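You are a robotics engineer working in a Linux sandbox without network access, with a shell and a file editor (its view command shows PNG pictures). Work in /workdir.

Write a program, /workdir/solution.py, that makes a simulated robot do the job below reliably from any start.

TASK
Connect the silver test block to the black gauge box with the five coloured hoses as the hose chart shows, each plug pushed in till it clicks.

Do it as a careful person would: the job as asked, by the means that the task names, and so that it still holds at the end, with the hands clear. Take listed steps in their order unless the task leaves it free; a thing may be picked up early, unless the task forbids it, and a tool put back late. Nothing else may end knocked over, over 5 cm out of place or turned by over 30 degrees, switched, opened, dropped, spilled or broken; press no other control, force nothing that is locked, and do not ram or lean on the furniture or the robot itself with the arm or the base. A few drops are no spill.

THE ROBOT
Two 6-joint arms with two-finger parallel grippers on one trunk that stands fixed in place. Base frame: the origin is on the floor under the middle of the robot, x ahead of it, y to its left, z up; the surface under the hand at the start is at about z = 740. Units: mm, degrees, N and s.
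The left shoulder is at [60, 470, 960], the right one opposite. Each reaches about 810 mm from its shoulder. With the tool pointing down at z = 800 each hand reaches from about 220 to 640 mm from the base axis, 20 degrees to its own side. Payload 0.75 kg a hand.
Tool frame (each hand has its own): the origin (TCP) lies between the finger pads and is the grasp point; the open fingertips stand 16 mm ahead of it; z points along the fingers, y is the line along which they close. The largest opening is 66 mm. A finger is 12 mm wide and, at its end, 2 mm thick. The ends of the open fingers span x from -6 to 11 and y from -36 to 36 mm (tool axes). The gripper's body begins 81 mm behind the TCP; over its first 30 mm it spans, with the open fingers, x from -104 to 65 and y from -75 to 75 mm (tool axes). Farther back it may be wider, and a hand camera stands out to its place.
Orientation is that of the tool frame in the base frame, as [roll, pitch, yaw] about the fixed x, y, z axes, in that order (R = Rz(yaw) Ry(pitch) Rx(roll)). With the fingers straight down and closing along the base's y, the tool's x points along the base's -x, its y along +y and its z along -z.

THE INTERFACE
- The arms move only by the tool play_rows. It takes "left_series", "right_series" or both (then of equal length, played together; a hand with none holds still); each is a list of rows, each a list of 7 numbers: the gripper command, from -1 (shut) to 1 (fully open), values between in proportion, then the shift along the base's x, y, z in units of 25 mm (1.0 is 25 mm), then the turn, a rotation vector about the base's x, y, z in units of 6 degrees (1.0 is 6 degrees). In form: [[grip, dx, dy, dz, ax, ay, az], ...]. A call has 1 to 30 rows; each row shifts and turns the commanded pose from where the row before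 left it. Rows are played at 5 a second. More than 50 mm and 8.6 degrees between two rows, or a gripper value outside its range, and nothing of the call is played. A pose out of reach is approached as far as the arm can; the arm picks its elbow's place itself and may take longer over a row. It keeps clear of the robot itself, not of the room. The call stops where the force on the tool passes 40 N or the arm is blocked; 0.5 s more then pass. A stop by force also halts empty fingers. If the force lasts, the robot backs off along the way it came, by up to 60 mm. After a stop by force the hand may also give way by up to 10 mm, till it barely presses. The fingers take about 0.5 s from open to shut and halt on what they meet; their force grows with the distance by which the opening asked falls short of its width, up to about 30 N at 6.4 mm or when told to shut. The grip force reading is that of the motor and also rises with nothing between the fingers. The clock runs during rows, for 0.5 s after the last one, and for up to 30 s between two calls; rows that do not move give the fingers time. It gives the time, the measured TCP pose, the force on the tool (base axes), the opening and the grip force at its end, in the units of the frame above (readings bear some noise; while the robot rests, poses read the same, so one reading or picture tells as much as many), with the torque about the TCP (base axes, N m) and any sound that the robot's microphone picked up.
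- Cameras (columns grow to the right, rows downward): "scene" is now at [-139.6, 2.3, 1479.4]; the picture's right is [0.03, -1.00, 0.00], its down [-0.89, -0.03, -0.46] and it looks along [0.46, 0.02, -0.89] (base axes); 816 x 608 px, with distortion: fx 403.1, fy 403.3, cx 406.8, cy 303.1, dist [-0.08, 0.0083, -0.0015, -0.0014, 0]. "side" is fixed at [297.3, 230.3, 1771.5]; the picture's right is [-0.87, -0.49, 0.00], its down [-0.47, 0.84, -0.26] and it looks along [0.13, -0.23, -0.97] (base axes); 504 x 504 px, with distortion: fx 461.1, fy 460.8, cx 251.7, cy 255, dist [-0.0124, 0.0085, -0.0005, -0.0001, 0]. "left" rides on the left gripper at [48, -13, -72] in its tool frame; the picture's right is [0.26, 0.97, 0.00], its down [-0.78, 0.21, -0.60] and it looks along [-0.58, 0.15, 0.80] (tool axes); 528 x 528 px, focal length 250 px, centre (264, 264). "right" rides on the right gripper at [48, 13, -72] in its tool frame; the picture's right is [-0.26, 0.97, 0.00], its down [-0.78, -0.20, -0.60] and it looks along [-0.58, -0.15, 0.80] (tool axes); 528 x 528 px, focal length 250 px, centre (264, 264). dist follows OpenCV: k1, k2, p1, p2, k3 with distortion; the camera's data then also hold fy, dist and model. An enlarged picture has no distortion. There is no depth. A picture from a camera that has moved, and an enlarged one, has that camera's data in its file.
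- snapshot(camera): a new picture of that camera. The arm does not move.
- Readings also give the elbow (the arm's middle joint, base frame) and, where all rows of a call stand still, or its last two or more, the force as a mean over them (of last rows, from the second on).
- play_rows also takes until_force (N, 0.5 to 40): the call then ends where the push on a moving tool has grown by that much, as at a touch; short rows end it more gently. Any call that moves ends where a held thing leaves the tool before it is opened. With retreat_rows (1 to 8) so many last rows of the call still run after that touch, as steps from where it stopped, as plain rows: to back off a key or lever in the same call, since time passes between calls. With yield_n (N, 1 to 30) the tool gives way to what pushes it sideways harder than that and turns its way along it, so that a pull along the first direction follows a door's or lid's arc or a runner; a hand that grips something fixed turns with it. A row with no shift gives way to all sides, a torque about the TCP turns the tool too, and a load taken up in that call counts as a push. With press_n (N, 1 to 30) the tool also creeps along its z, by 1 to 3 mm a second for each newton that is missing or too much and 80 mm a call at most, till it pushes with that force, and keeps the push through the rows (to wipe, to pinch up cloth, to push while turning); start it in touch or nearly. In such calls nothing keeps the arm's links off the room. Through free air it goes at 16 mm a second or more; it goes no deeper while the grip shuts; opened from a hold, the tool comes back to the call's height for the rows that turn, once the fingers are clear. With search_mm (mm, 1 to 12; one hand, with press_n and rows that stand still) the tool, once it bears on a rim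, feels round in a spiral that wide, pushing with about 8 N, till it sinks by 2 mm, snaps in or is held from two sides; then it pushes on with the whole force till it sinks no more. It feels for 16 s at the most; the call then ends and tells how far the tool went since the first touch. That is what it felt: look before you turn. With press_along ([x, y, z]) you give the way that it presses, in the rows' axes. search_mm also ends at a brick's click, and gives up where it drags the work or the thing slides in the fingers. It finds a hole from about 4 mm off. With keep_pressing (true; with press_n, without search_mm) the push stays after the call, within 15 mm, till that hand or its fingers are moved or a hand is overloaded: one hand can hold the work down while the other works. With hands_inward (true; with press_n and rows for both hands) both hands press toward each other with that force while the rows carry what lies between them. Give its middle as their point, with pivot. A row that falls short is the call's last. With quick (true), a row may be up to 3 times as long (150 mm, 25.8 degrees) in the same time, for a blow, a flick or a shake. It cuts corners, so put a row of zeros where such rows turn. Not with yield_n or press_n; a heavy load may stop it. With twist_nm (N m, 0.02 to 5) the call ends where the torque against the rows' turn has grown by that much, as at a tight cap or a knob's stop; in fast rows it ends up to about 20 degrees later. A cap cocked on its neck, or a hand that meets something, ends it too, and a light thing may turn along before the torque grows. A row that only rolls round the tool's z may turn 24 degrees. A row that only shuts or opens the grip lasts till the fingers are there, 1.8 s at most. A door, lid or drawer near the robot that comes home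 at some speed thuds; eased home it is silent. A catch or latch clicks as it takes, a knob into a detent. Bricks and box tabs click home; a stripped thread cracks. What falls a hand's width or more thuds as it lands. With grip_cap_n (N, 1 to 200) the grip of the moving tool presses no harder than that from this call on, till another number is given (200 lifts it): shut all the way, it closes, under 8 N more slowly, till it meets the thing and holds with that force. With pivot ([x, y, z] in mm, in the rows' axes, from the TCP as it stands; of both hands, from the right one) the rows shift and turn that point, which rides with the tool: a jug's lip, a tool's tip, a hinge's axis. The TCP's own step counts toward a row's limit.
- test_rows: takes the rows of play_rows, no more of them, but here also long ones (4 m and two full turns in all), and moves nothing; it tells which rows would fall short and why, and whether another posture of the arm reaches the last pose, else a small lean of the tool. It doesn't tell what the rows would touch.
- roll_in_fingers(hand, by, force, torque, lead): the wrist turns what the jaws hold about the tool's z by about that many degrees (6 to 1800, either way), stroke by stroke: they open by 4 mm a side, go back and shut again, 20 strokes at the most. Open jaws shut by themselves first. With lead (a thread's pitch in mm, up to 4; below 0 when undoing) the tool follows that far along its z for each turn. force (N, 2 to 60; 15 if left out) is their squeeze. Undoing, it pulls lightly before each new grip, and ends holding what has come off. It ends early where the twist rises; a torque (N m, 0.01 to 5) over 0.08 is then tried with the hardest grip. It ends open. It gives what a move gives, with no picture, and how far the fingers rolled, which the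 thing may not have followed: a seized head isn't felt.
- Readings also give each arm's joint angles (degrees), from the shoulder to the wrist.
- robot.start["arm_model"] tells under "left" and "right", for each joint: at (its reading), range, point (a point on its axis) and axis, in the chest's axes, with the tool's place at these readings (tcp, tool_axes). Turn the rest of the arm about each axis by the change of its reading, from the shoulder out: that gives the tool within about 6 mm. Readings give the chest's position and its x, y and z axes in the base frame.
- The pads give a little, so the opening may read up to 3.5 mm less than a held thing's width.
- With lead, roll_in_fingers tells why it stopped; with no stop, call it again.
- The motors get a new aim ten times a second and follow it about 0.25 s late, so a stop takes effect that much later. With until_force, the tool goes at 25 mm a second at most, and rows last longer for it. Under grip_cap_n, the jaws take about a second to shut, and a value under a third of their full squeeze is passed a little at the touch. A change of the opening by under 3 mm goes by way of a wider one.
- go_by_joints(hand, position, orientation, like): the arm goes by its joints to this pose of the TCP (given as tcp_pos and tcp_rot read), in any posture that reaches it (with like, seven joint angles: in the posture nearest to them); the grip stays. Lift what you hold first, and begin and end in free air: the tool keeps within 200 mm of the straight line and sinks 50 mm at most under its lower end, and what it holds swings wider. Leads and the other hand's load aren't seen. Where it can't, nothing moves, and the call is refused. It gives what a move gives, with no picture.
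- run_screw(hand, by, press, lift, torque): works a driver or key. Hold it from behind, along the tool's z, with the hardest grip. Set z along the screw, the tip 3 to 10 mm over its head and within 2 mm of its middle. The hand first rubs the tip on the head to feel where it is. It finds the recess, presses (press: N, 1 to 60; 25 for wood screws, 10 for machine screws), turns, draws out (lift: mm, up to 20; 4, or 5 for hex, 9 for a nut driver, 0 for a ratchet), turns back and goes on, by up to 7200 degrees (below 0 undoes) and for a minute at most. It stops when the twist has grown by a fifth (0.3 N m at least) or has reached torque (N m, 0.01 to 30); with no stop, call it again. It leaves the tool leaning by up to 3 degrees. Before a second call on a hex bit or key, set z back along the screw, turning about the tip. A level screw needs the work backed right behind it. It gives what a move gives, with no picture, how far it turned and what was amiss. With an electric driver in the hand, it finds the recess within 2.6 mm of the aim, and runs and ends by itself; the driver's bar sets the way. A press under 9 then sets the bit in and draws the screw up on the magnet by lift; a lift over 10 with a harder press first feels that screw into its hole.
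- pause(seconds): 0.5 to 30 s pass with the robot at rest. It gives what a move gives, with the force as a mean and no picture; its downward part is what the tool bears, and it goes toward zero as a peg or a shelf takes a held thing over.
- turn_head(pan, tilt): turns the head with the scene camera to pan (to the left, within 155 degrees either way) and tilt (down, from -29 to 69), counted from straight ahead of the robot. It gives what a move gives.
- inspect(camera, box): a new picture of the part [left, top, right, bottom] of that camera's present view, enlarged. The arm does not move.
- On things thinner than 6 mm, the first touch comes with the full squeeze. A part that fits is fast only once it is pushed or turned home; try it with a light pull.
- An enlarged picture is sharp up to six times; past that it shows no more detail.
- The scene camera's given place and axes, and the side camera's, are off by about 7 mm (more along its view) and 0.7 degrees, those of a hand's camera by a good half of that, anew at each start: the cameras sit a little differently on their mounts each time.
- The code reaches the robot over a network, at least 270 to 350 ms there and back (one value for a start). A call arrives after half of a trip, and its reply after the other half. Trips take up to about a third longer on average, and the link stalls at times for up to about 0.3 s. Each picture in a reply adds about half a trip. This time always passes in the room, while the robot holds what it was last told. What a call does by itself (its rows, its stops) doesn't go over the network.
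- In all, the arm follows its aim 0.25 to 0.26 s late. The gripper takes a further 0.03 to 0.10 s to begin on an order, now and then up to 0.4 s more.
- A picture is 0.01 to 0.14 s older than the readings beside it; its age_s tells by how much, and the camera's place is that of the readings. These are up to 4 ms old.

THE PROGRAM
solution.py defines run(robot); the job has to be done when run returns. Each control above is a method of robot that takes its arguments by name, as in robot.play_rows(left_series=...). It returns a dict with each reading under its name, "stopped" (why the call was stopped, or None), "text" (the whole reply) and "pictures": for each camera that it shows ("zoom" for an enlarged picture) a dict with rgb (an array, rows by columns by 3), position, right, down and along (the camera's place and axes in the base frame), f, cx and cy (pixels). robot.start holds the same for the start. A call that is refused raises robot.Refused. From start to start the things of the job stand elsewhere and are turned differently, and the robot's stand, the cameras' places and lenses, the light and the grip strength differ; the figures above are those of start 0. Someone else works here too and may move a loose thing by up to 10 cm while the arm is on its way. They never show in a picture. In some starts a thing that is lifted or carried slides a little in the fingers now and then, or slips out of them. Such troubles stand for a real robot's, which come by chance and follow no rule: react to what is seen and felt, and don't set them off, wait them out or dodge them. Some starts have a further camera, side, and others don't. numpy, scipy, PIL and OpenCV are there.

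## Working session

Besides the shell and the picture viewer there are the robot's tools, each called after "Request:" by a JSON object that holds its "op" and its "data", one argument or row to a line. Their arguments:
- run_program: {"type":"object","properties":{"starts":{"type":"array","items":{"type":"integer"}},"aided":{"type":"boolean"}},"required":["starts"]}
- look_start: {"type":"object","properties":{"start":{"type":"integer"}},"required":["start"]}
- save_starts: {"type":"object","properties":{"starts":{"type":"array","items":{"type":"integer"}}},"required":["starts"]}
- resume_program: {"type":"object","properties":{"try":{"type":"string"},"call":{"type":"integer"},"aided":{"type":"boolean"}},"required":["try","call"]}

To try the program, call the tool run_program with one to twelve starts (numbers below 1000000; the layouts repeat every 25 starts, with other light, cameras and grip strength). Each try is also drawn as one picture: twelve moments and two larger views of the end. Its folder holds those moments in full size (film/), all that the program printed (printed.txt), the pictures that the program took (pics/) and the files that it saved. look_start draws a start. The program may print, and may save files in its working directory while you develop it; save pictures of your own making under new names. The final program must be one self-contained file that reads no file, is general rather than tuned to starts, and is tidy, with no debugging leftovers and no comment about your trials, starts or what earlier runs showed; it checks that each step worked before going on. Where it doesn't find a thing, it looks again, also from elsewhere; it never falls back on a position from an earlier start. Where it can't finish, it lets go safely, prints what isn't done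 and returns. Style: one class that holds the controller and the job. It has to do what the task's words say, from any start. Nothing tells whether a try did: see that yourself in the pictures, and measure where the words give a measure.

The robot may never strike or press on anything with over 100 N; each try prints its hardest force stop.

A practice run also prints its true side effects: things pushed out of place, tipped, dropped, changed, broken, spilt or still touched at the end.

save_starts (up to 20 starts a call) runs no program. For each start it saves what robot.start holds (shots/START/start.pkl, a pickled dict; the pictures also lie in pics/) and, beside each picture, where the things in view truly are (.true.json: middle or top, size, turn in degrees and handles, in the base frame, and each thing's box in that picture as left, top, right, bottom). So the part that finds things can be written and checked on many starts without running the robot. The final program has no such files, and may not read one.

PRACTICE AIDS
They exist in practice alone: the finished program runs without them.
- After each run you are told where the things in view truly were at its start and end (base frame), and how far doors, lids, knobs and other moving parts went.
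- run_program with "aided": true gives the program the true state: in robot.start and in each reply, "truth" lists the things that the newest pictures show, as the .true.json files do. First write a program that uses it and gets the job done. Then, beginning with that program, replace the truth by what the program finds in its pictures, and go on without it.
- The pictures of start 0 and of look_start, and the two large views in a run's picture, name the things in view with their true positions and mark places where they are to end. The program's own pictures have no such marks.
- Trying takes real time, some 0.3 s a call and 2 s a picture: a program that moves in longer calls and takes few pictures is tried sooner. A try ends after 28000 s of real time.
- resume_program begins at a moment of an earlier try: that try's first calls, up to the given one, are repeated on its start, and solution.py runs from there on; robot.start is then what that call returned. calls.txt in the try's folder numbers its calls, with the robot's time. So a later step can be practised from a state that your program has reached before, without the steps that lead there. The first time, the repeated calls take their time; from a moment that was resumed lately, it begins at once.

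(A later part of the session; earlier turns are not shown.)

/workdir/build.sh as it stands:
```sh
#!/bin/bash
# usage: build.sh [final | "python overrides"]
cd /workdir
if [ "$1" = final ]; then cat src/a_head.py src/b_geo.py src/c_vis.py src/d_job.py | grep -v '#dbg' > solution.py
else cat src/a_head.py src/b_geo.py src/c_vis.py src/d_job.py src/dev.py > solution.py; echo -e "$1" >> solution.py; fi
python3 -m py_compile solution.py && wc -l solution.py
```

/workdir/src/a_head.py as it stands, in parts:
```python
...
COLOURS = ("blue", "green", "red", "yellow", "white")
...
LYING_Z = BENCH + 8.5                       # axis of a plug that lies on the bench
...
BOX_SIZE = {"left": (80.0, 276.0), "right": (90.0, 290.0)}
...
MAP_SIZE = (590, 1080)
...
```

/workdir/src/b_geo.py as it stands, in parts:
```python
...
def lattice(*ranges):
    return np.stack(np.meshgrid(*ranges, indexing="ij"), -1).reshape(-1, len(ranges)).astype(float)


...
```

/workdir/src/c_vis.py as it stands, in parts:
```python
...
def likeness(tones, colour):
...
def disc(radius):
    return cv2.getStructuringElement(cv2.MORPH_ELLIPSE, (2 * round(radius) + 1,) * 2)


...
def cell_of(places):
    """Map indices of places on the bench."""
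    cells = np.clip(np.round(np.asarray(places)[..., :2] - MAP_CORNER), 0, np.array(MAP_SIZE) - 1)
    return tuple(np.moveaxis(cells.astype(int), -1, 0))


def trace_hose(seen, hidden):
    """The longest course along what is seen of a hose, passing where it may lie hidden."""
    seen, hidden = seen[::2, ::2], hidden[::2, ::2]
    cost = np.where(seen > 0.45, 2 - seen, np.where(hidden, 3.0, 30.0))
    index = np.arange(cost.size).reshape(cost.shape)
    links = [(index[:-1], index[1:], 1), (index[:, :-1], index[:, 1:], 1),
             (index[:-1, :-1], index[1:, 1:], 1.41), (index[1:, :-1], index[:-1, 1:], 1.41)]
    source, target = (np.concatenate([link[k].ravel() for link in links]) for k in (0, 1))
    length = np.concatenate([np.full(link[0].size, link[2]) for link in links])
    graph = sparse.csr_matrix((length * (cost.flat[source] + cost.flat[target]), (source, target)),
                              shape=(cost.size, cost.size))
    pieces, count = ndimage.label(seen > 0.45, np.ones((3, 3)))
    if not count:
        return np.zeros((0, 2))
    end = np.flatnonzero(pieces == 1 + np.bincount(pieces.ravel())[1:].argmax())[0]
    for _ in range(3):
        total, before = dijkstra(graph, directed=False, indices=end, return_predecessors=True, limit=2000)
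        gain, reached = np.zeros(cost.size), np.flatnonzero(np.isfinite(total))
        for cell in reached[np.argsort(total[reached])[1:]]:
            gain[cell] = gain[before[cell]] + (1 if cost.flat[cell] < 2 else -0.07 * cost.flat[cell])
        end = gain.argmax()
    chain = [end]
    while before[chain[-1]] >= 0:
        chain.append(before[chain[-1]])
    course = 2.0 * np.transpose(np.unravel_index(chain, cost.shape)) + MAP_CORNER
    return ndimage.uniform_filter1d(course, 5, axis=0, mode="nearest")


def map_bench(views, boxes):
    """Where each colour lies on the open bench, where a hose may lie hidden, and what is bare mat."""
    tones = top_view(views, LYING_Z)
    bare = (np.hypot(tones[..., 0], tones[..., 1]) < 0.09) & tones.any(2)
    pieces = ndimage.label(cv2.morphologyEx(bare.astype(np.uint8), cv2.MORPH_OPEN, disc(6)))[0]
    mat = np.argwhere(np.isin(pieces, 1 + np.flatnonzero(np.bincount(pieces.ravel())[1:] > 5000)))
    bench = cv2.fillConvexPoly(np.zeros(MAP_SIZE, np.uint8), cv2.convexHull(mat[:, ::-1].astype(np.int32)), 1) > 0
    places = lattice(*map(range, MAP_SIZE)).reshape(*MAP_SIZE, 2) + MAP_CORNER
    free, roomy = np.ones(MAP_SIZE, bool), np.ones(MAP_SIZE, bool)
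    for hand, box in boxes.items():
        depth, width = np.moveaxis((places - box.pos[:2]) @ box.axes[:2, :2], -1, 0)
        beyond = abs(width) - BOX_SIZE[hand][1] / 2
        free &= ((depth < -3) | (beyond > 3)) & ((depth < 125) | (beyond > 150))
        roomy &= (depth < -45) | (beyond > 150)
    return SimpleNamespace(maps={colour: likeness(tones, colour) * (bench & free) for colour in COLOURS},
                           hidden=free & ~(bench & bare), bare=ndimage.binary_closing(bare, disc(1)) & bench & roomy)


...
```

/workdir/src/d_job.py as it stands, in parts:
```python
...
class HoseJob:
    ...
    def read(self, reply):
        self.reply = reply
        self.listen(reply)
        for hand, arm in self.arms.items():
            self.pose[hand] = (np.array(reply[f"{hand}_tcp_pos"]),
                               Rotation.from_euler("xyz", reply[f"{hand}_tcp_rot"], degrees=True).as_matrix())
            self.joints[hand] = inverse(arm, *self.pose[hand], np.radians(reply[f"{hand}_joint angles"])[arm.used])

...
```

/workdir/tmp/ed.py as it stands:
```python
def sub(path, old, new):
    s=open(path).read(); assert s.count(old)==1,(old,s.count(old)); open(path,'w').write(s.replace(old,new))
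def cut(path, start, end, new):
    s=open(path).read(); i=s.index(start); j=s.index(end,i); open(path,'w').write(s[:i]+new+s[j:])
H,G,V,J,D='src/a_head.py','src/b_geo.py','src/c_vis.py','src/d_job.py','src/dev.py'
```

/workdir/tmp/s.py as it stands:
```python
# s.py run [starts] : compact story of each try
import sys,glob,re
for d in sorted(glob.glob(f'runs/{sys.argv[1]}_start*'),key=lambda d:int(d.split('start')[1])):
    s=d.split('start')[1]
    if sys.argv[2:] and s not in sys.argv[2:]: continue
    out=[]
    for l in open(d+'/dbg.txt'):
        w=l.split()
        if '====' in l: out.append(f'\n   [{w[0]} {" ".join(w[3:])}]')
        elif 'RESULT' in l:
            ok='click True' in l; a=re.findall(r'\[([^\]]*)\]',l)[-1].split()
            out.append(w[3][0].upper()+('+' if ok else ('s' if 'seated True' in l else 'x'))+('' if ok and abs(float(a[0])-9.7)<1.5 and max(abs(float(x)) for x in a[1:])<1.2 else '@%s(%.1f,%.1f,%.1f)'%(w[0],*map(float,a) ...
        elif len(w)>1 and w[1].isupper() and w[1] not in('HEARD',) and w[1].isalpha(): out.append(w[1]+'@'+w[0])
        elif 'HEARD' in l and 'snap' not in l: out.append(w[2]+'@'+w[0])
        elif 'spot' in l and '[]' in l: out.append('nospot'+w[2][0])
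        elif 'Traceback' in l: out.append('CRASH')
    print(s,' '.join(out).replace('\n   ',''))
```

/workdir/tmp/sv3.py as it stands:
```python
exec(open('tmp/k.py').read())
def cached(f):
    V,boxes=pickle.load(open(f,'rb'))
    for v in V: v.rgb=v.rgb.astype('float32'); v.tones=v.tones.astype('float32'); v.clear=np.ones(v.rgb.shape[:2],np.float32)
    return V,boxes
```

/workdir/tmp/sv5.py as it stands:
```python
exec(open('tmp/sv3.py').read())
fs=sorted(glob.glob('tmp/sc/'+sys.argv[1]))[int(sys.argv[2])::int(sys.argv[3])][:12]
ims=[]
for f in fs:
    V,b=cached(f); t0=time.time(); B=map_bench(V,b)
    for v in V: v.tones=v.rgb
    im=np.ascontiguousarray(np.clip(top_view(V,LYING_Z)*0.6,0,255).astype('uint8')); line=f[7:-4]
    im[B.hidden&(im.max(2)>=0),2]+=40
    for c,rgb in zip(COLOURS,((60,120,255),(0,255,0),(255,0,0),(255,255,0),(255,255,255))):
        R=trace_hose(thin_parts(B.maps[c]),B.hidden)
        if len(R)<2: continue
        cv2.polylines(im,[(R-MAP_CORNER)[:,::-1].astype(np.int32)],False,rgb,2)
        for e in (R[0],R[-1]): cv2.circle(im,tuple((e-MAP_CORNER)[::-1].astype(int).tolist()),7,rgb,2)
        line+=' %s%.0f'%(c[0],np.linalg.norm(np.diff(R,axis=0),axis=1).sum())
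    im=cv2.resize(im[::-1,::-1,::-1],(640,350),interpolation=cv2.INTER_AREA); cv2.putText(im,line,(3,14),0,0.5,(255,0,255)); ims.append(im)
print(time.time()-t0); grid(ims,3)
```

```bash
cd /workdir
python3 - <<'E'
exec(open('tmp/ed.py').read())
sub(V,'''        free &= ((depth < -3) | (beyond > 3)) & ((depth < 125) | (beyond > 150))
        roomy &= (depth < -45) | (beyond > 150)
    return SimpleNamespace(maps={colour: likeness(tones, colour) * (bench & free) for colour in COLOURS},
                           hidden=free & ~(bench & bare), bare=ndimage.binary_closing(bare, disc(1)) & bench & roomy)
''','''        free &= (depth < 125) | (beyond > 150)
        roomy &= (depth < -45) | (beyond > 150)
        corners = box.pos + lattice([-3, BOX_SIZE[hand][0]], np.array([-0.5, 0.5]) * BOX_SIZE[hand][1], [-36, 32]) @ box.axes.T
        eye = views[0].pos
        shadow = eye + (corners - eye) * (LYING_Z - eye[2]) / (corners[:, 2:] - eye[2])
        free &= ~ndimage.binary_dilation(hull_of(np.transpose(cell_of(np.vstack([shadow, corners])))), disc(3))
        free &= (depth < 0) | (beyond > 0)
    maps = {colour: likeness(tones, "bright" if colour == "white" else colour) * (bench & free) for colour in COLOURS}
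    return SimpleNamespace(maps=maps, hidden=free & ~(bench & bare),
                           bare=ndimage.binary_closing(bare, disc(1)) & bench & roomy)
''')
sub(V,'''    bench = cv2.fillConvexPoly(np.zeros(MAP_SIZE, np.uint8), cv2.convexHull(mat[:, ::-1].astype(np.int32)), 1) > 0
''','''    bench = ndimage.binary_erosion(hull_of(mat), disc(2))
''')
sub(V,'''def trace_hose(''','''def hull_of(cells):
    """The convex part of the map that these cells span."""
    return cv2.fillConvexPoly(np.zeros(MAP_SIZE, np.uint8), cv2.convexHull(cells[:, ::-1].astype(np.int32)), 1) > 0


def trace_hose(''')
E
cat tmp/k.py | head -20; time python3 tmp/sv6.py '*_001?.pkl' 0 1
```

```text
import sys,glob,pickle,time
def note(*a): pass
def keep(*a): pass
for f in ('a_head','b_geo','c_vis'): exec(open(f'src/{f}.py').read())
np.set_printoptions(precision=2,suppress=True,linewidth=200)
cv2.setNumThreads(1)
def cases(pat):
    out=[]
    for d in sorted(glob.glob(f'runs/{pat}')):
        Z=sorted(glob.glob(d+'/pics/*_zoom.png'),key=lambda p:int(p.split('/')[-1].split('_')[0]))
        try: K=pickle.load(open(d+'/kept.pkl','rb'))
        except Exception: continue
        for n,t,gaps,mats,pos,axes,f,centre,hid,args in K:
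            hand='left' if pos[1]<0 else 'right'
            if n>=len(Z): continue
            out.append(SimpleNamespace(run=d[5:],t=t,file=Z[n],hand=hand,gap=gaps[hand],mat=mats[hand],pos=pos,axes=axes,f=f,centre=centre,hid=hid,args=args,colour=args[0],held=gaps[hand]<20))
    return out
def view_of(c):
    rgb=cv2.imread(c.file)[:,:,::-1].astype(np.float32)
    v=SimpleNamespace(rgb=rgb,tones=log_colours(rgb)-c.mat,clear=np.ones(rgb.shape[:2],np.float32),pos=c.pos,axes=c.axes,f=c.f,centre=c.centre)
start0_0011 | b567 | g564 | r580 | y544 | w593  =>  rbywg 3.3
start10_0010 | b572 | g547 | r568 | y565 | w364<g L?  =>  ygrbw 8.9
start11_0010 | b558<w<r | g586 | r583<b | y561 | w591  =>  ywbrg 10.9
start1_0013 | b563 | g566 | r570 | y562<b | w582  =>  yrbwg 2.3
start2_0011 | b567 | g564 | r586 | y563 | w597<r  =>  yrwbg -1.5
start3_0011 | b551 | g585 | r553 | y573 | w522  =>  yrwgb 8.4
start4_0010 | b582 | g585 | r554<b | y218 R? | w558  =>  rbywg 3.3
start5_0010 | b592 | g573 | r590 | y546 | w573  =>  ybrwg 3.0
start6_0011 | b561 | g557 | r583 | y589 | w588  =>  yrbwg -3.2
start7_0011 | b601<y | g569<w | r568 | y588<b | w600  =>  rbywg 9.4
start8_0010 | b552 | g568 | r533 | y164 R? | w576  =>  byrwg -0.7
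start9_0011 | b534<w | g578 | r580<y | y582<b | w555<y  =>  wbyrg 11.1
real	0m22.691s
user	0m25.102s
sys	0m0.300s
```

```bash
cd /workdir; (python3 tmp/sv6.py '*' 0 2 > tmp/a0.txt &  python3 tmp/sv6.py '*' 1 2 > tmp/a1.txt; wait); cat tmp/a0.txt tmp/a1.txt | sort | grep -v _001; python3 tmp/sv5.py '*start10_0010*' 0 1
```

```text
start0_0142 | b582<r R<y | g563 | r543 | w593  =>  rbwg -0.9
start0_0246 | b589 R<y | g570 | w567  =>  bwg -0.8
start0_0330 | b566 | g569 | w567  =>  bwg -0.6
start0_0430 | b567 R<w | g592  =>  bg -0.3
start0_0527 | b567 R<w  =>  b 0.0
start10_0181 | g563 L? | r572 | y563 | w358<g L?  =>  yrgw -1.9
start10_0277 | g563 L? | y565 | w360<g L?  =>  ygw -1.0
start11_0104 | b561<w<r | g561 | r566<b | w589  =>  wbrg 9.8
start11_0211 | b589<r | g562 | r564  =>  rbg 7.2
start11_0309 | b564<r | r566<b  =>  br 10.2
start11_0404 | b590 L<g  =>  b 0.0
start1_0115 | g566 | r563 | y544 | w582  =>  yrwg -1.5
start1_0212 | g589 | y564 | w590  =>  ywg -0.9
start1_0310 | g566 | w595  =>  wg -0.1
start1_0413 | g569  =>  g 0.0
start2_0110 | b543 | g561 | r565 | w542<r  =>  rwbg -0.4
start2_0233 | g541 | r564 | w593<r  =>  rwg -0.4
start2_0343 | g584 | w572  =>  wg -0.2
start2_0442 | g116 L?  =>  g 0.0
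start2_0503 | g563  =>  g 0.0
start3_0111 | g553 L? | r553 | y572 L<b | w551  =>  yrwg -1.0
start3_0207 | g551 L? | y570 L<b | w574  =>  ywg -0.4
start3_0308 | g141 L? | y570 L<b  =>  yg -0.6
start3_0399 | g224 L? | y570<g L<b  =>  gy 0.3
start4_0119 | b564 | g585 | r498 L? | y208 L? R? | w583  =>  brwyg -1.3
start4_0134 | b551 R? | g588<w | r504<b L? | y208 L? R? | w583  =>  brwyg -1.4
start4_0265 | b410<w R? | g587 | r496<w<b L? R<w | y221 R? | w566  =>  bwryg 10.8
start4_0368 | b411 R? | r497<w<b L? R<w | y221 L? R? | w547  =>  bwry 1.0
start4_0390 | b408<w R? | r487<b | y218 L<r R? | w522 R?  =>  wryb 10.4
start4_0458 | b409<w R? | r488<w<b | y218 L<r R? | w560<b  =>  bwry 13.1
start4_0499 | b278<w L? | r488<w<b | y217 L<r R? | w561<b  =>  bwry 13.1
start5_0108 | b592 | g573 | r596 | w569  =>  rbwg -0.9
start5_0202 | g554 | r550 | w598  =>  rwg -0.3
start5_0300 | g574 | w596  =>  wg -0.1
start5_0399 | g574  =>  g 0.0
start6_0106 | b566 | g584 | r563 | w588  =>  rbwg -0.9
start6_0203 | g563 | r586 | w588  =>  rwg -0.6
start6_0297 | g561 | w570  =>  wg -0.2
start7_0154 | b600<y | g570<w | y588<b | w590  =>  bywg 8.8
start7_0280 | b602<y | g570 | y587<b  =>  byg 10.0
start7_0383 | b601<y | y548<b  =>  by 8.7
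start7_0445 | b506<y R? | y541<b  =>  yb 3.9
start7_0545 | y578  =>  y 0.0
start8_0104 | g568 | r547 | y164 R? | w583  =>  yrwg -2.1
start8_0186 | g568 | r551 | y101 R? | w584  =>  yrwg -2.3
start8_0265 | g552 | r551 | y97 R? | w578<r  =>  yrwg -2.2
start8_0368 | g580<r | r548 | y96 R?  =>  yrg -1.5
start8_0470 | r549 | y96 R?  =>  yr -0.5
start8_0534 | y82 R?  =>  y 0.0
start9_0116 | b531<w | r580<y | y555<b | w555<y  =>  wbyr 12.4
start9_0217 | r578<y | y560 | w535<r<y  =>  yrw 3.3
start9_0318 | r581 | w582  =>  wr -0.1
start9_0436 | r536  =>  r 0.0
1.2387723922729492
```

View /workdir/tmp/a.png

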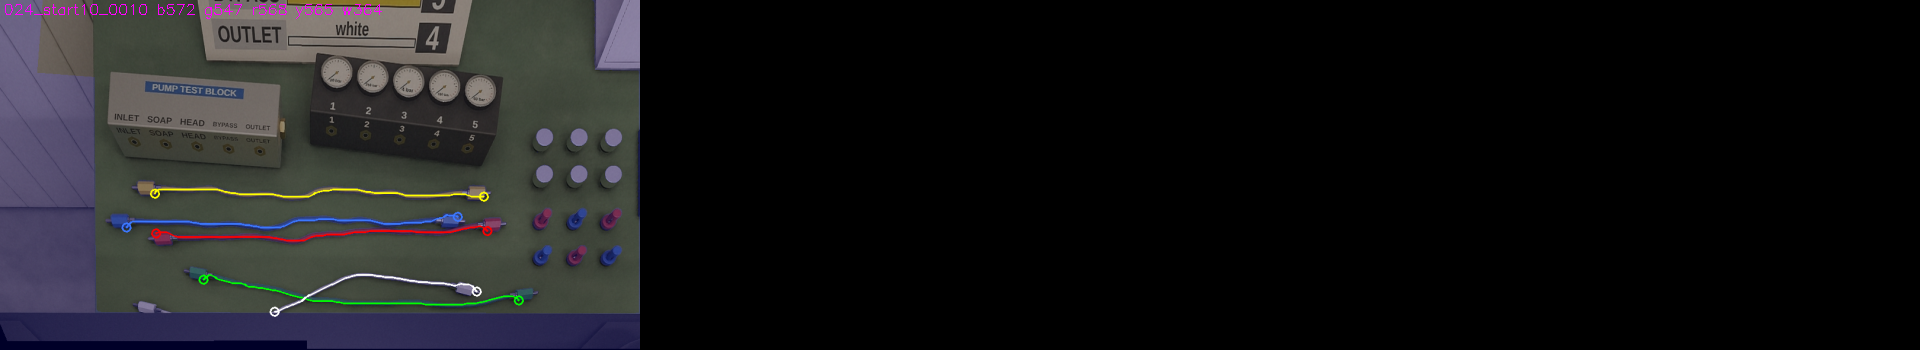

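```bash
cd /workdir; ./build.sh "ROUNDS=2"
```

```text
1327 solution.py
```

Request:
{"op": "run_program", "data": {
  "starts": [10,14,3],
  "aided": true
}}

```text
start 10: the program ran to its end; ended at 209 s after 151 calls; force stops 0; side effects: none; picture: runs/026_start10/film.png
truly, at the start (base frame, mm): blue test hose middle [370.0, 48.0, 743.0]; blue test plug middle [368.0, 322.0, 749.0], turned 10.0 degrees; blue test plug middle [370.0, -226.0, 749.0], turned 1.0 degrees; green test hose middle [245.0, -77.0, 745.0]; green test plug middle [282.0, 194.0, 747.0], turned 170.0 degrees; green test plug middle [249.0, -349.0, 747.0], turned 7.0 degrees; red test hose middle [350.0, -22.0, 743.0]; red test plug middle [339.0, 252.0, 749.0], turned 175.0 degrees; red test plug middle [364.0, -295.0, 749.0], turned 4.0 degrees; yellow test hose middle [419.0, 5.0, 743.0]; yellow test plug middle [422.0, 279.0, 749.0], turned 0.0 degrees; yellow test plug middle [416.0, -269.0, 749.0], turned 5.0 degrees; white test hose middle [243.0, 14.0, 744.0]; white test plug middle [225.0, 279.0, 747.0], turned 167.0 degrees; white test plug middle [258.0, -251.0, 747.0], turned -15.0 degrees; silver test block middle [508.0, 184.0, 773.0], turned -94.0 degrees
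truly, at the end (base frame, mm): blue test hose middle [370.0, 48.0, 743.0]; blue test plug middle [368.0, 322.0, 749.0], turned 10.0 degrees; blue test plug middle [370.0, -226.0, 749.0], turned 1.0 degrees; green test hose middle [356.0, 57.0, 757.0]; green test plug middle [459.0, 238.0, 776.0], turned 87.0 degrees; green test plug middle [469.0, -134.0, 775.0], turned 112.0 degrees; red test hose middle [350.0, -22.0, 743.0]; red test plug middle [339.0, 252.0, 749.0], turned 175.0 degrees; red test plug middle [364.0, -295.0, 749.0], turned 4.0 degrees; yellow test hose middle [349.0, -46.0, 754.0]; yellow test plug middle [452.0, 138.0, 776.0], turned -79.0 degrees; yellow test plug middle [455.0, -243.0, 776.0], turned -106.0 degrees; white test hose middle [243.0, 14.0, 744.0]; white test plug middle [225.0, 279.0, 748.0], turned 167.0 degrees; white test plug middle [258.0, -251.0, 747.0], turned -15.0 degrees; red check valve middle [310.0, -434.0, 755.0], turned 170.0 degrees
Not connected: blue hose at the test block, blue hose at the gauge box, red hose at the test block, red hose at the gauge box, white hose at the test block, white hose at the gauge box

start 14: the program ran to its end; ended at 152 s after 107 calls; force stops 0; side effects: none; picture: runs/026_start14/film.png
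truly, at the start (base frame, mm): blue test hose middle [344.0, 41.0, 743.0]; blue test plug middle [375.0, 311.0, 749.0], turned 2.0 degrees; blue test plug middle [367.0, -228.0, 749.0], turned -166.0 degrees; green test hose middle [227.0, 31.0, 743.0]; green test plug middle [247.0, 303.0, 749.0], turned 179.0 degrees; green test plug middle [225.0, -243.0, 749.0], turned 3.0 degrees; red test hose middle [272.0, -28.0, 745.0]; red test plug middle [188.0, 227.0, 748.0], turned -133.0 degrees; red test plug middle [304.0, -299.0, 747.0], turned 6.0 degrees; yellow test hose middle [416.0, 34.0, 743.0]; yellow test plug middle [418.0, 308.0, 749.0], turned 0.0 degrees; yellow test plug middle [414.0, -240.0, 749.0], turned 8.0 degrees; white test hose middle [369.0, -49.0, 745.0]; white test plug middle [335.0, 223.0, 748.0], turned -2.0 degrees; white test plug middle [403.0, -320.0, 748.0], turned -176.0 degrees; black gauge box middle [512.0, -126.0, 776.0], turned -94.0 degrees
truly, at the end (base frame, mm): blue test hose middle [344.0, 41.0, 743.0]; blue test plug middle [375.0, 311.0, 749.0], turned -4.0 degrees; blue test plug middle [367.0, -228.0, 749.0], turned -166.0 degrees; green test hose middle [228.0, 30.0, 743.0]; green test plug middle [247.0, 303.0, 749.0], turned 178.0 degrees; green test plug middle [225.0, -243.0, 749.0], turned -178.0 degrees; red test hose middle [272.0, -28.0, 745.0]; red test plug middle [188.0, 227.0, 748.0], turned -134.0 degrees; red test plug middle [304.0, -299.0, 747.0], turned 6.0 degrees; yellow test hose middle [416.0, 34.0, 743.0]; yellow test plug middle [418.0, 308.0, 749.0], turned 1.0 degrees; yellow test plug middle [414.0, -240.0, 749.0], turned 0.0 degrees; white test hose middle [353.0, -40.0, 760.0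]; white test plug middle [518.0, 77.0, 776.0], turned -74.0 degrees; white test plug middle [450.0, -176.0, 776.0], turned -93.0 degrees; blue check valve middle [310.0, -491.0, 755.0], turned 130.0 degrees
Not connected: blue hose at the test block, blue hose at the gauge box, green hose at the test block, green hose at the gauge box, red hose at the test block, red hose at the gauge box, yellow hose at the test block, yellow hose at the gauge box

start 3: the program ran to its end; ended at 135 s after 89 calls; force stops 0; side effects: none; picture: runs/026_start3/film.png
truly, at the start (base frame, mm): blue test hose middle [380.0, 94.0, 743.0]; blue test plug middle [381.0, 368.0, 749.0], turned 1.0 degrees; blue test plug middle [380.0, -180.0, 749.0], turned 2.0 degrees; green test hose middle [241.0, -16.0, 743.0]; green test plug middle [245.0, 258.0, 749.0], turned 170.0 degrees; green test plug middle [237.0, -290.0, 749.0], turned 0.0 degrees; red test hose middle [350.0, 21.0, 743.0]; red test plug middle [344.0, 295.0, 749.0], turned 5.0 degrees; red test plug middle [355.0, -252.0, 749.0], turned 2.0 degrees; yellow test hose middle [413.0, 56.0, 743.0]; yellow test plug middle [413.0, 330.0, 749.0], turned 1.0 degrees; yellow test plug middle [413.0, -219.0, 749.0], turned 3.0 degrees; white test hose middle [301.0, 71.0, 743.0]; white test plug middle [312.0, 345.0, 749.0], turned 168.0 degrees; white test plug middle [289.0, -203.0, 749.0], turned -2.0 degrees; black gauge box middle [510.0, -90.0, 776.0], turned -98.0 degrees
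truly, at the end (base frame, mm): blue test hose middle [380.0, 94.0, 743.0]; blue test plug middle [381.0, 368.0, 749.0], turned 1.0 degrees; blue test plug middle [380.0, -180.0, 749.0], turned 0.0 degrees; green test hose middle [241.0, -16.0, 743.0]; green test plug middle [245.0, 258.0, 749.0], turned 177.0 degrees; green test plug middle [237.0, -290.0, 749.0], turned 1.0 degrees; red test hose middle [314.0, 100.0, 758.0]; red test plug middle [438.0, 224.0, 776.0], turned 112.0 degrees; red test plug middle [460.0, -28.0, 776.0], turned -99.0 degrees; yellow test hose middle [413.0, 56.0, 743.0]; yellow test plug middle [413.0, 330.0, 749.0], turned 1.0 degrees; yellow test plug middle [413.0, -219.0, 749.0], turned 3.0 degrees; white test hose middle [301.0, 71.0, 743.0]; white test plug middle [312.0, 345.0, 749.0], turned 168.0 degrees; white test plug middle [289.0, -203.0, 749.0], turned -2.0 degrees; blue check valve middle [310.0, -441.0, 755.0], turned 130.0 degrees
Not connected: blue hose at the test block, blue hose at the gauge box, green hose at the test block, green hose at the gauge box, yellow hose at the test block, yellow hose at the gauge box, white hose at the test block, white hose at the gauge box
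```

```bash
cd /workdir; python3 tmp/s.py 026; cat tmp/w.sh; tmp/w.sh 026_start14 10 62 'move|glide|slide|press' 200
```

```text
3 [10.8 yellow] MISSED@20.0 [29.2 red] L+ R+
10 [10.4 yellow] L+@70.5(7.9,-1.1,0.6) R+@97.8(7.3,-0.2,0.1) [105.0 green] R+ L+
14 [10.3 white] STOPPED@35.9 EMPTY@35.9 MISSED@38.6 [46.5 white] L+ R+
#!/bin/bash
# w.sh run_start t0 t1 [exclude-regex]
awk -v a=$2 -v b=$3 '$1=="->"{if(p)printf " %s", $2; next} {p=($1>=a && $1<=b)} p{printf "\n%s",$0}' runs/$1/dbg.txt | grep -v "${4:- move \| glide \|  at }" | sed 's/np.float32//g; s/array//g; s/  */ /g' | cut -c1-${5:-170}

 10.3 box left [507.5 170.5] 16.65 1.28 1.86
 10.3 box right [ 469.25 -135. ] -4.65 1.05 1.28
 10.3 hose blue 558 {'white'} [('right', ([ 366., -244.]), -80.0, (1.38), set()), ('left', ([377., 310.]), 85.0, (1.35), set())]
 10.3 hose green 576 {'red'} [('right', ([ 220., -256.]), -90.0, (1.39), set()), ('left', ([246., 301.]), 90.0, (1.34), set())]
 10.3 hose red 508 set() [('right', ([ 299., -315.]), -80.0, (1.39), set())]
 10.3 hose yellow 571 set() [('left', ([421., 307.]), 85.0, (1.32), set()), ('right', ([ 414., -258.]), -90.0, (1.22), set())]
 10.3 hose white 608 set() [('left', ([335., 219.]), 95.0, (1.38), set()), ('right', ([ 403., -340.]), -85.0, (1.35), set())]
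 10.3 order ('white', 'blue', 'yellow', 'red', 'green') [np.float64(0.0), np.float64(0.1), np.float64(-0.3), np.float64(-0.4), np.float64(0.3), np.float64(-0.2), np.float64(-0.4), np.float64(-0.4), np
 10.3 ==== connect white
 19.3 move left [335. 219. 823.5] err [-2.2 3.2 -2.8] [ 1.99 0.17 -0.5 ]
 19.3 move right [ 403. -340. 823.5] err [-3.4 -1.6 -2.9] [-1.32 0.16 0.18]
 19.3 spot left [(([3., 9.]), 90.0, (1.16), (0.66))]
 19.3 lying left [336.93 226.75 747.75] [-1.07 -1.25 -0.75] yaw 93.20 rel [25.67 -4.46 67.67] 23.79 q 0.69 o003
 19.3 spot right [(([4., 6.]), -90.0, (0.98), (0.33))]
 19.3 lying right [ 405.51 -328.2 750.72] [-1.49 5.8 2.22] yaw -86.78 rel [40.82 8.55 58.78] 21.29 q 0.77 o004
 23.8 move left [337.58 215.21 778.68] err [-0.38 1.09 -0.58] [ 0.46 0.03 -0.1 ]
 23.8 move right [ 404.81 -315.71 781.28] err [-0.51 -0.39 -0.78] [ 0.11 -0.09 -0.08]
 23.8 lying left [336.55 225.13 748.01] [-0.39 -1.62 0.25] yaw 92.97 rel [ 2.81 0.26 31.12] 23.18 q 0.75 o005
 23.8 lying right [ 405.6 -326.96 751.41] [0.08 1.23 0.68] yaw -86.61 rel [ 3.24 1.37 31.02] 22.18 q 0.79 o006
 28.1 move left [336.71 222.04 758.61] err [-0.41 -0.44 0.39] [-0.25 -0.01 -0.07]
 28.1 move right [ 405.39 -323.47 761.89] err [-0.59 -0.23 0.81] [-0.24 -0.01 -0.19]
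 28.1 lying left [336.25 225.21 747.59] [-0.3 0.08 -0.42] yaw 93.00 rel [ 0.83 -0.38 11.15] 21.82 q 0.75 o007
 28.1 lying right [ 405.38 -326.13 751.06] [-0.22 0.84 -0.35] yaw -86.54 rel [ 4.22 1.61 11.03] 22.25 q 0.66 o008
 31.4 move right [ 405.17 -322.65 761.54] err [-0.57 -0.55 -0.24] [-0.2 0.08 0.1 ]
 31.4 lying right [ 405.43 -326.08 751.14] [0.05 0.05 0.08] yaw -86.57 rel [ 3.03 1.42 10.34] 22.14 q 0.66 o009
 35.9 STOPPED stopped in row 6 (left hand): the held thing left the tool; the commanded pose is now the measured one
 35.9 EMPTY left 0.00
 35.9 held right [ 2.86 -0.49 10.49] pitch 21.37 yaw -0.32 q 0.63 gap 16.00 o010
 38.6 move left [336.7 222.5 763.6] err [-1.4 1.7 -1.8] [ 0.39 0.11 -0.06]
 38.6 move right [ 405.2 -322.8 766.4] err [-2.3 -1. -2.5] [0.09 0.19 0.22]
 38.6 MISSED ['left']
 42.7 move left [336.21 204.18 812.54] err [ 0.99 -0.58 0.66] [0.2 0.1 0.24]
 42.7 move right [ 401.55 -301.73 813.92] err [ 1.95 1.23 -0.42] [-0.51 0.15 -0.18]
 46.5 move left [300 470 980] err [ 1.1 -3.7 5.4] [-1.27 0.71 0.1 ]
 46.5 move right [ 300 -470 980] err [1.9 2.3 6.6] [ 1.56 0.27 -0.61]
 46.5 box left [507.5 170.5] 16.65 1.27 1.86
 46.5 box right [ 469.25 -135. ] -4.65 1.05 1.28
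 46.5 hose blue 558 {'white'} [('right', ([ 366., -244.]), -80.0, (1.38), set()), ('left', ([377., 310.]), 85.0, (1.35), set())]
 46.5 hose green 602 {'red'} [('right', ([ 221., -256.]), -85.0, (1.39), set()), ('left', ([246., 301.]), 90.0, (1.34), set())]
 46.5 hose red 508 set() [('right', ([ 299., -315.]), -85.0, (1.38), set())]
 46.5 hose yellow 576 set() [('left', ([421., 307.]), 85.0, (1.32), set()), ('right', ([ 413., -258.]), -95.0, (1.23), set())]
 46.5 hose white 585 set() [('left', ([305., 213.]), 105.0, (1.37), set()), ('right', ([ 398., -339.]), -85.0, (1.36), set())]
 46.5 order ('white', 'blue', 'yellow', 'red', 'green') [np.float64(1.6), np.float64(1.7), np.float64(1.3), np.float64(1.1), np.float64(0.3), np.float64(-0.2), np.float64(-0.4), np.float64(-0.4), np.f
 46.5 ==== connect white
 55.7 move left [306.93 220.75 823.5 ] err [-1.93 4.65 -6.5 ] [ 1.26 0.71 -0.25]
 55.7 move right [ 400.51 -327.2 823.5 ] err [-3.61 -2.6 -6.5 ] [-1.19 0.91 0.18]
 55.7 spot left [(([1.07, 3.25]), 110.0, (1.1), (0.5))]
 55.7 lying left [307.5 221.41 747.28] [-0.5 -2.59 -1.22] yaw 106.17 rel [31.37 -1.79 61.67] 21.39 q 0.71 o011
 55.7 spot right [(([ 2.49, -7.8 ]), -90.0, (1.13), (0.67))]
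 55.7 lying right [ 400.94 -329.12 750.97] [-2.06 5.88 2.47] yaw -84.65 rel [27.57 6.43 60.13] 20.97 q 0.75 o012
 60.1 move left [310.99 209.37 777.82] err [ 0.51 -0.87 -1.02] [-0.24 -0.45 0.16]
 60.1 move right [ 399.77 -316.65 781.52] err [ 0.43 -1.25 -0.12] [0.11 0.29 0.03]
 60.1 lying left [306.81 220.75 747.21] [-0.69 -0.66 -0.07] yaw 105.92 rel [-0.42 1.28 31.96] 22.29 q 0.71 o013
 60.1 lying right [ 401.19 -327.63 751.27] [0.25 1.49 0.3 ] yaw -84.48 rel [ 4.49 0.56 31.48] 22.20 q 0.79 o014
```

```bash
cd /workdir; tmp/w.sh 026_start3 10 30 'xxx' 200; tmp/w.sh 026_start10 10 105 ' glide \|  at \|hose' 170
```

```text
 10.8 box left [424.75 229.25] 5.70 1.25 1.90
 10.8 box right [440.5 -74.25] -7.35 0.93 1.18
 10.8 hose blue 545 set() [('left', ([359., 371.]), 90.0, (1.37), set()), ('right', ([ 359., -169.]), -90.0, (1.33), set())]
 10.8 hose green 586 set() [('left', ([226., 261.]), 90.0, (1.36), set()), ('right', ([ 221., -278.]), -90.0, (1.36), set())]
 10.8 hose red 553 set() [('left', ([323., 300.]), 95.0, (1.37), set()), ('right', ([ 336., -241.]), -90.0, (1.33), set())]
 10.8 hose yellow 570 set() [('left', ([390., 334.]), 90.0, (1.36), set()), ('right', ([ 393., -208.]), -85.0, (1.15), set())]
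 10.8 hose white 552 set() [('left', ([293., 349.]), 90.0, (1.39), set()), ('right', ([ 274., -193.]), -90.0, (1.31), set())]
 10.8 order ('yellow', 'red', 'white', 'green', 'blue') [np.float64(-0.2), np.float64(0.3), np.float64(-0.5), np.float64(7.9), np.float64(-0.1), np.float64(-0.1), np.float64(0.1), np.float64(-0.2), np
 10.8 ==== connect yellow
 20.0 move left [390. 334. 823.5] err [-3.4 2.9 -2.1] [ 1.6 -0.19 -0.38]
 20.0 move right [ 393. -208. 823.5] err [-0.4 -4. -3.6] [-1.79 -0.17 0.6 ]
 20.0 spot left [(([28., -5.]), 85.0, (1.04), (0.17))]
 20.0 lying left [417.15 326.75 750.9 ] [-0.85 -2.25 2.4 ] yaw 90.73 rel [ 37.61 -29.95 60.89] 23.22 q 0.65 o003
 20.0 spot right [(([ 26., -12.]), -90.0, (1.33), (0.83))]
 20.0 lying right [ 417.74 -214.2 750.55] [-1.26 5.8 2.05] yaw -90.06 rel [22.75 24.75 64.7 ] 23.17 q 0.70 o004
 20.0 test_rows: left hand would fall short: row 1 (row 1: joint 6 at its end (1 is at the shoulder); short by 16.0 mm and 7.0 degrees; another posture of the arm reaches the last pose)
 20.0 MISSED ['left']
 25.7 move left [385.55 315.29 871.06] err [ 1.65 -2.59 0.74] [-0. -0. 0.2]
 25.7 move right [ 389.88 -190.01 869.08] err [ 0.22 2.81 -0.78] [-0.03 0.27 -0.22]
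 29.2 move left [300 470 980] err [ 1.4 -0.9 3.8] [-1.27 0.28 0.41]
 29.2 move right [ 300 -470 980] err [-0.9 1.9 8.1] [ 1.56 0.28 -0.51]
 29.2 box left [424.75 229.25] 5.70 1.25 1.90
 29.2 box right [440.75 -73.75] -7.20 0.93 1.18
 29.2 hose blue 544 set() [('left', ([359., 371.]), 90.0, (1.37), set()), ('right', ([ 359., -169.]), -90.0, (1.33), set())]
 29.2 hose green 588 set() [('left', ([226., 261.]), 90.0, (1.37), set()), ('right', ([ 221., -278.]), -90.0, (1.36), set())]
 29.2 hose red 569 set() [('left', ([323., 300.]), 95.0, (1.37), set()), ('right', ([ 336., -241.]), -90.0, (1.33), set())]
 29.2 hose yellow 570 set() [('left', ([390., 334.]), 90.0, (1.37), set()), ('right', ([ 393., -208.]), -85.0, (1.15), set())]
 29.2 hose white 550 set() [('left', ([293., 349.]), 90.0, (1.39), set()), ('right', ([ 274., -193.]), -95.0, (1.31), set())]
 29.2 order ('red', 'white', 'green', 'blue', 'yellow') [np.float64(-0.1), np.float64(-0.1), np.float64(0.1), np.float64(0.2), np.float64(-0.2), np.float64(0.8), np.float64(0.3), np.float64(0.4), np.f
 29.2 ==== connect red

 10.4 box left [480.75 199. ] -4.20 1.37 1.93
 10.4 box right [ 490.5 -129.5] -7.05 1.04 1.32
 10.4 order ('yellow', 'green', 'red', 'blue', 'white') [np.float64(-0.5), np.float64(-0.2), np.float64(7.8), np.float64(-0.5), np.float64(2.3), np.float64(0.4), np.float
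 10.4 ==== connect yellow
 19.2 move left [433. 294. 823.5] err [-3.8 2.2 -4. ] [ 1.44 0.42 -0.27]
 19.2 move right [ 424. -266. 823.5] err [-3. -1.8 -3.3] [-1.5 0.27 0.38]
 19.2 spot left [(([-12., -10.]), 80.0, (1.07), (0.33))]
 19.2 lying left [421.68 279.57 750. ] [ 0.68 -4.43 1.5 ] yaw 86.59 rel [43.18 5.33 56.51] 22.20 q 0.68 o003
 19.2 spot right [(([ 0., -13.]), -80.0, (1.39), (1.0))]
 19.2 lying right [ 424.49 -272.37 753.12] [0.49 6.63 4.62] yaw -87.28 rel [23.13 3.17 62.93] 19.39 q 0.74 o004
 23.6 move left [420.96 267.54 780.74] err [ 0.24 0.66 -0.94] [-0.06 -0.18 0.14]
 23.6 move right [ 423.85 -258.88 783.24] err [ 0.55 -0.92 -1.14] [-0.1 -0.36 -0.05]
 23.6 lying left [423.38 278.35 749.84] [ 1.7 -1.22 -0.17] yaw 86.44 rel [ 2.05 -1.45 31.64] 21.87 q 0.77 o005
 23.6 lying right [ 424.79 -269.53 753.16] [0.3 2.84 0.05] yaw -87.03 rel [ 4.34 -1.37 30.07] 22.15 q 0.81 o006
 27.8 move left [423.17 274.94 760.34] err [-0.07 0.76 1.26] [-0.11 -0.09 0.12]
 27.8 move right [ 424.59 -265.68 763.51] err [-1.29 -0.92 -0.51] [-0.28 0.44 -0.29]
 27.8 lying left [422.98 278.11 749.42] [-0.4 -0.24 -0.42] yaw 86.39 rel [ 2.19 0.01 11.77] 21.95 q 0.79 o007
 27.8 lying right [ 423.8 -268.08 752.37] [-0.99 1.46 -0.8 ] yaw -86.86 rel [ 4.28 -0.25 9.63] 22.28 q 0.74 o008
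 31.1 move right [ 423.59 -264.25 762.73] err [ 0.31 -1.25 -0.83] [-0.01 -0.18 0.15]
 31.1 lying right [ 423.64 -268.04 752.22] [-0.16 0.03 -0.14] yaw -86.85 rel [ 2.33 -1.32 9.96] 21.81 q 0.74 o009
 35.1 move left [421.46 262.03 805.1 ] err [ 1.54 -1.03 0.4 ] [0.31 0.17 0.28]
 35.1 move right [ 422.58 -249.05 806.39] err [-0.18 1.05 -1.09] [-0.02 0.27 -0.33]
 35.1 held left [ 2.87 0.61 10.61] pitch 21.95 yaw 0.93 q 0.70 gap 14.20 o010
 35.1 held right [ 1.83 -0.56 9.96] pitch 21.71 yaw -0.07 q 0.76 gap 14.10 o011
 46.1 move left [379.34 130.44 825. ] err [ 0.36 0.66 -2.4 ] [-0.01 1.86 -0.54]
 46.1 move right [ 393.05 -223.95 825. ] err [0.95 0.05 2.1 ] [0.44 2.07 0.25]
 48.6 move left [401.29 128.86 788.45] err [-1.69 2.24 -1.75] [0.1 0.45 0.19]
 48.6 held left [ 2.86 0.59 10.58] pitch 21.77 yaw 0.97 q 0.69 gap 14.20 o012
 48.6 socket left q 0.79 shown 0.54 sd [2.05 0.47 0.87] [0.83 1.71 2.1 ] rel [68.07 8.84 -0.29] o013
 51.5 move left [421.1 137.85 787.54] err [ 0.1 -1.45 0.26] [-0.32 0. -0.1 ]
 51.5 held left [ 2.87 0.57 10.58] pitch 21.80 yaw 0.89 q 0.69 gap 14.20 o014
 51.5 socket left q 0.63 shown 0.63 sd [1.24 0.3 0.64] [0.6 0.91 1.16] rel [46.11 6.88 -1.29] o015
 53.8 move left [429.44 142.44 786.48] err [-0.74 1.16 -0.68] [ 0.01 -0.1 0.18]
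 55.2 held left [ 2.88 0.58 10.58] pitch 21.82 yaw 0.83 q 0.69 gap 14.10 o016
 55.2 socket left q 0.73 shown 0.28 sd [0.84 0.18 0.47] [0.46 0.59 0.59] rel [34.94 -0.44 -1.47] o017
 60.8 lined [57.3 0.21 -0.28] q [ 45.26 35.16 95.9 -19.92 34.36 51.22]
 62.0 slide F 0.0 [-2.43 -1.08 0.08] lead [-0.32 1.22 -0.51 0.11 -0. -0.38] [-17.1, 11.1, 7.0] 
 63.2 slide F 1.4 [-2.32 -0.91 -0.4 ] lead [-0.47 1.02 -0.4 -0.66 -0.48 0.4 ] [-19.7, 12.0, 7.0] 
 64.5 slide F 2.9 [-2.1 -1.1 -0.4] lead [-0.75 0.89 -0.52 -0.85 -0.6 0.38] [-22.7, 13.0, 8.0] 
 65.7 slide F 4.3 [-1.8 -1.09 -0.3 ] lead [-1.05 0.76 -0.59 -0.96 -0.79 -0.19] [-21.5, 8.0, 8.4] 
 66.9 slide F 5.7 [ 3.01 -1.25 0.41] lead [-0.94 0.47 -0.36 -1. -0.4 0.34] [-16.1, 6.6, 2.5] 
 68.1 slide F 5.7 [ 4.93 -1.22 0.46] lead [-1. 0.48 -0.42 -0.76 -0.36 0.17] [-17.0, 7.5, 1.7] 
 68.1 HEARD snap call 48
 69.3 slide F 5.7 [ 8.16 -1.22 0.6 ] lead [-0.89 0.4 -0.29 -0.82 -0.26 0.34] [-18.8, 9.1, 2.2] snap
 70.5 RESULT yellow left lean [22. 0.] seated True click True [ 7.91 -1.1 0.62]
 73.8 move left [427.79 144.84 835.83] err [ 4.71 -0.24 2.57] [-0.22 -0.17 0.03]
 76.2 move right [ 414.87 -226.72 790.61] err [-1.37 -0.08 -0.41] [-0.08 0.12 0.09]
 76.2 held right [ 1.86 -0.54 9.86] pitch 21.65 yaw -0.31 q 0.88 gap 14.10 o018
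 76.2 socket right q 0.72 shown 0.46 sd [3.01 0.58 1.33] [0.97 2.12 2.56] rel [59.63 -2.11 -2.78] o019
 78.7 move right [ 427.47 -226.89 788.17] err [0.33 0.69 0.33] [ 0.31 0.11 -0.31]
 78.7 held right [ 1.85 -0.55 9.9 ] pitch 21.64 yaw -0.31 q 0.86 gap 14.10 o020
 78.7 socket right q 0.69 shown 0.74 sd [0.69 0.14 0.35] [0.56 0.75 0.78] rel [44.99 -7.39 -1.62] o021
 81.1 move right [ 433.84 -234.29 786.56] err [ 0.56 0.49 -0.26] [ 0.05 -0.19 -0.01]
 82.5 held right [ 1.85 -0.56 9.92] pitch 21.66 yaw -0.32 q 0.84 gap 14.10 o022
 82.5 socket right q 0.84 shown 0.34 sd [0.78 0.13 0.41] [0.42 0.58 0.58] rel [34.6 0.51 -0.22] o023
 88.1 lined [57.3 -0.14 0.01] q [ 37.29 28.19 110.21 -30.06 28.23 67.11]
 89.3 slide F 0.0 [-0.89 0.32 0.42] lead [-0.33 1.17 -0.41 0.21 -0.12 -0.27] [-11.7, -6.0, 4.8] 
 90.5 slide F 0.9 [0.91 0.31 0.47] lead [-0.36 1.03 -0.27 -0.23 -0.31 0.34] [-13.2, -6.3, 5.5] 
 91.7 slide F 1.0 [ 1.54 -0.01 0.53] lead [-0.46 1.14 -0.45 -0.31 -0.4 0.41] [-14.2, -5.7, 5.7] 
 92.9 slide F 2.1 [2.83 0.37 0.38] lead [-0.68 0.94 -0.43 -0.2 -0.49 0.25] [-11.9, -1.3, 6.2] 
 94.1 slide F 2.7 [3.22 0.4 0.27] lead [-0.85 0.99 -0.68 -0.2 -0.38 -0. ] [-19.2, -4.0, 8.5] 
 95.4 slide F 4.0 [ 5.11 -0.14 0.27] lead [-0.83 0.85 -0.71 -0.55 -0.31 0.39] [-16.9, -4.1, 4.5] 
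 95.4 HEARD snap call 69
 96.6 slide F 4.1 [ 7.33 -0.17 -0.03] lead [-0.81 0.77 -0.66 -0.56 -0.29 0.42] [-18.5, -5.4, 4.0] snap
 97.8 RESULT yellow right lean [22. 0.] seated True click True [ 7.33 -0.2 0.07]
101.0 move right [ 428.43 -235.42 834.59] err [ 2.57 -0.28 1.01] [ 0.09 -0.11 0.14]
105.0 move left [300 470 980] err [ 2.3 -4.6 10.7] [ 0.28 -1.27 -0.11]
105.0 move right [ 300 -470 980] err [1.5 4.3 6.5] [-0.28 -0.71 0.1 ]
105.0 box left [480.75 199.25] -4.50 1.41 1.98
105.0 box right [ 490.25 -129.5 ] -7.20 1.07 1.34
105.0 order ('green', 'red', 'blue', 'white') [np.float64(2.3), np.float64(0.4), np.float64(0.0), np.float64(0.1), np.float64(-0.3), np.float64(-0.3)]
105.0 ==== connect green
```

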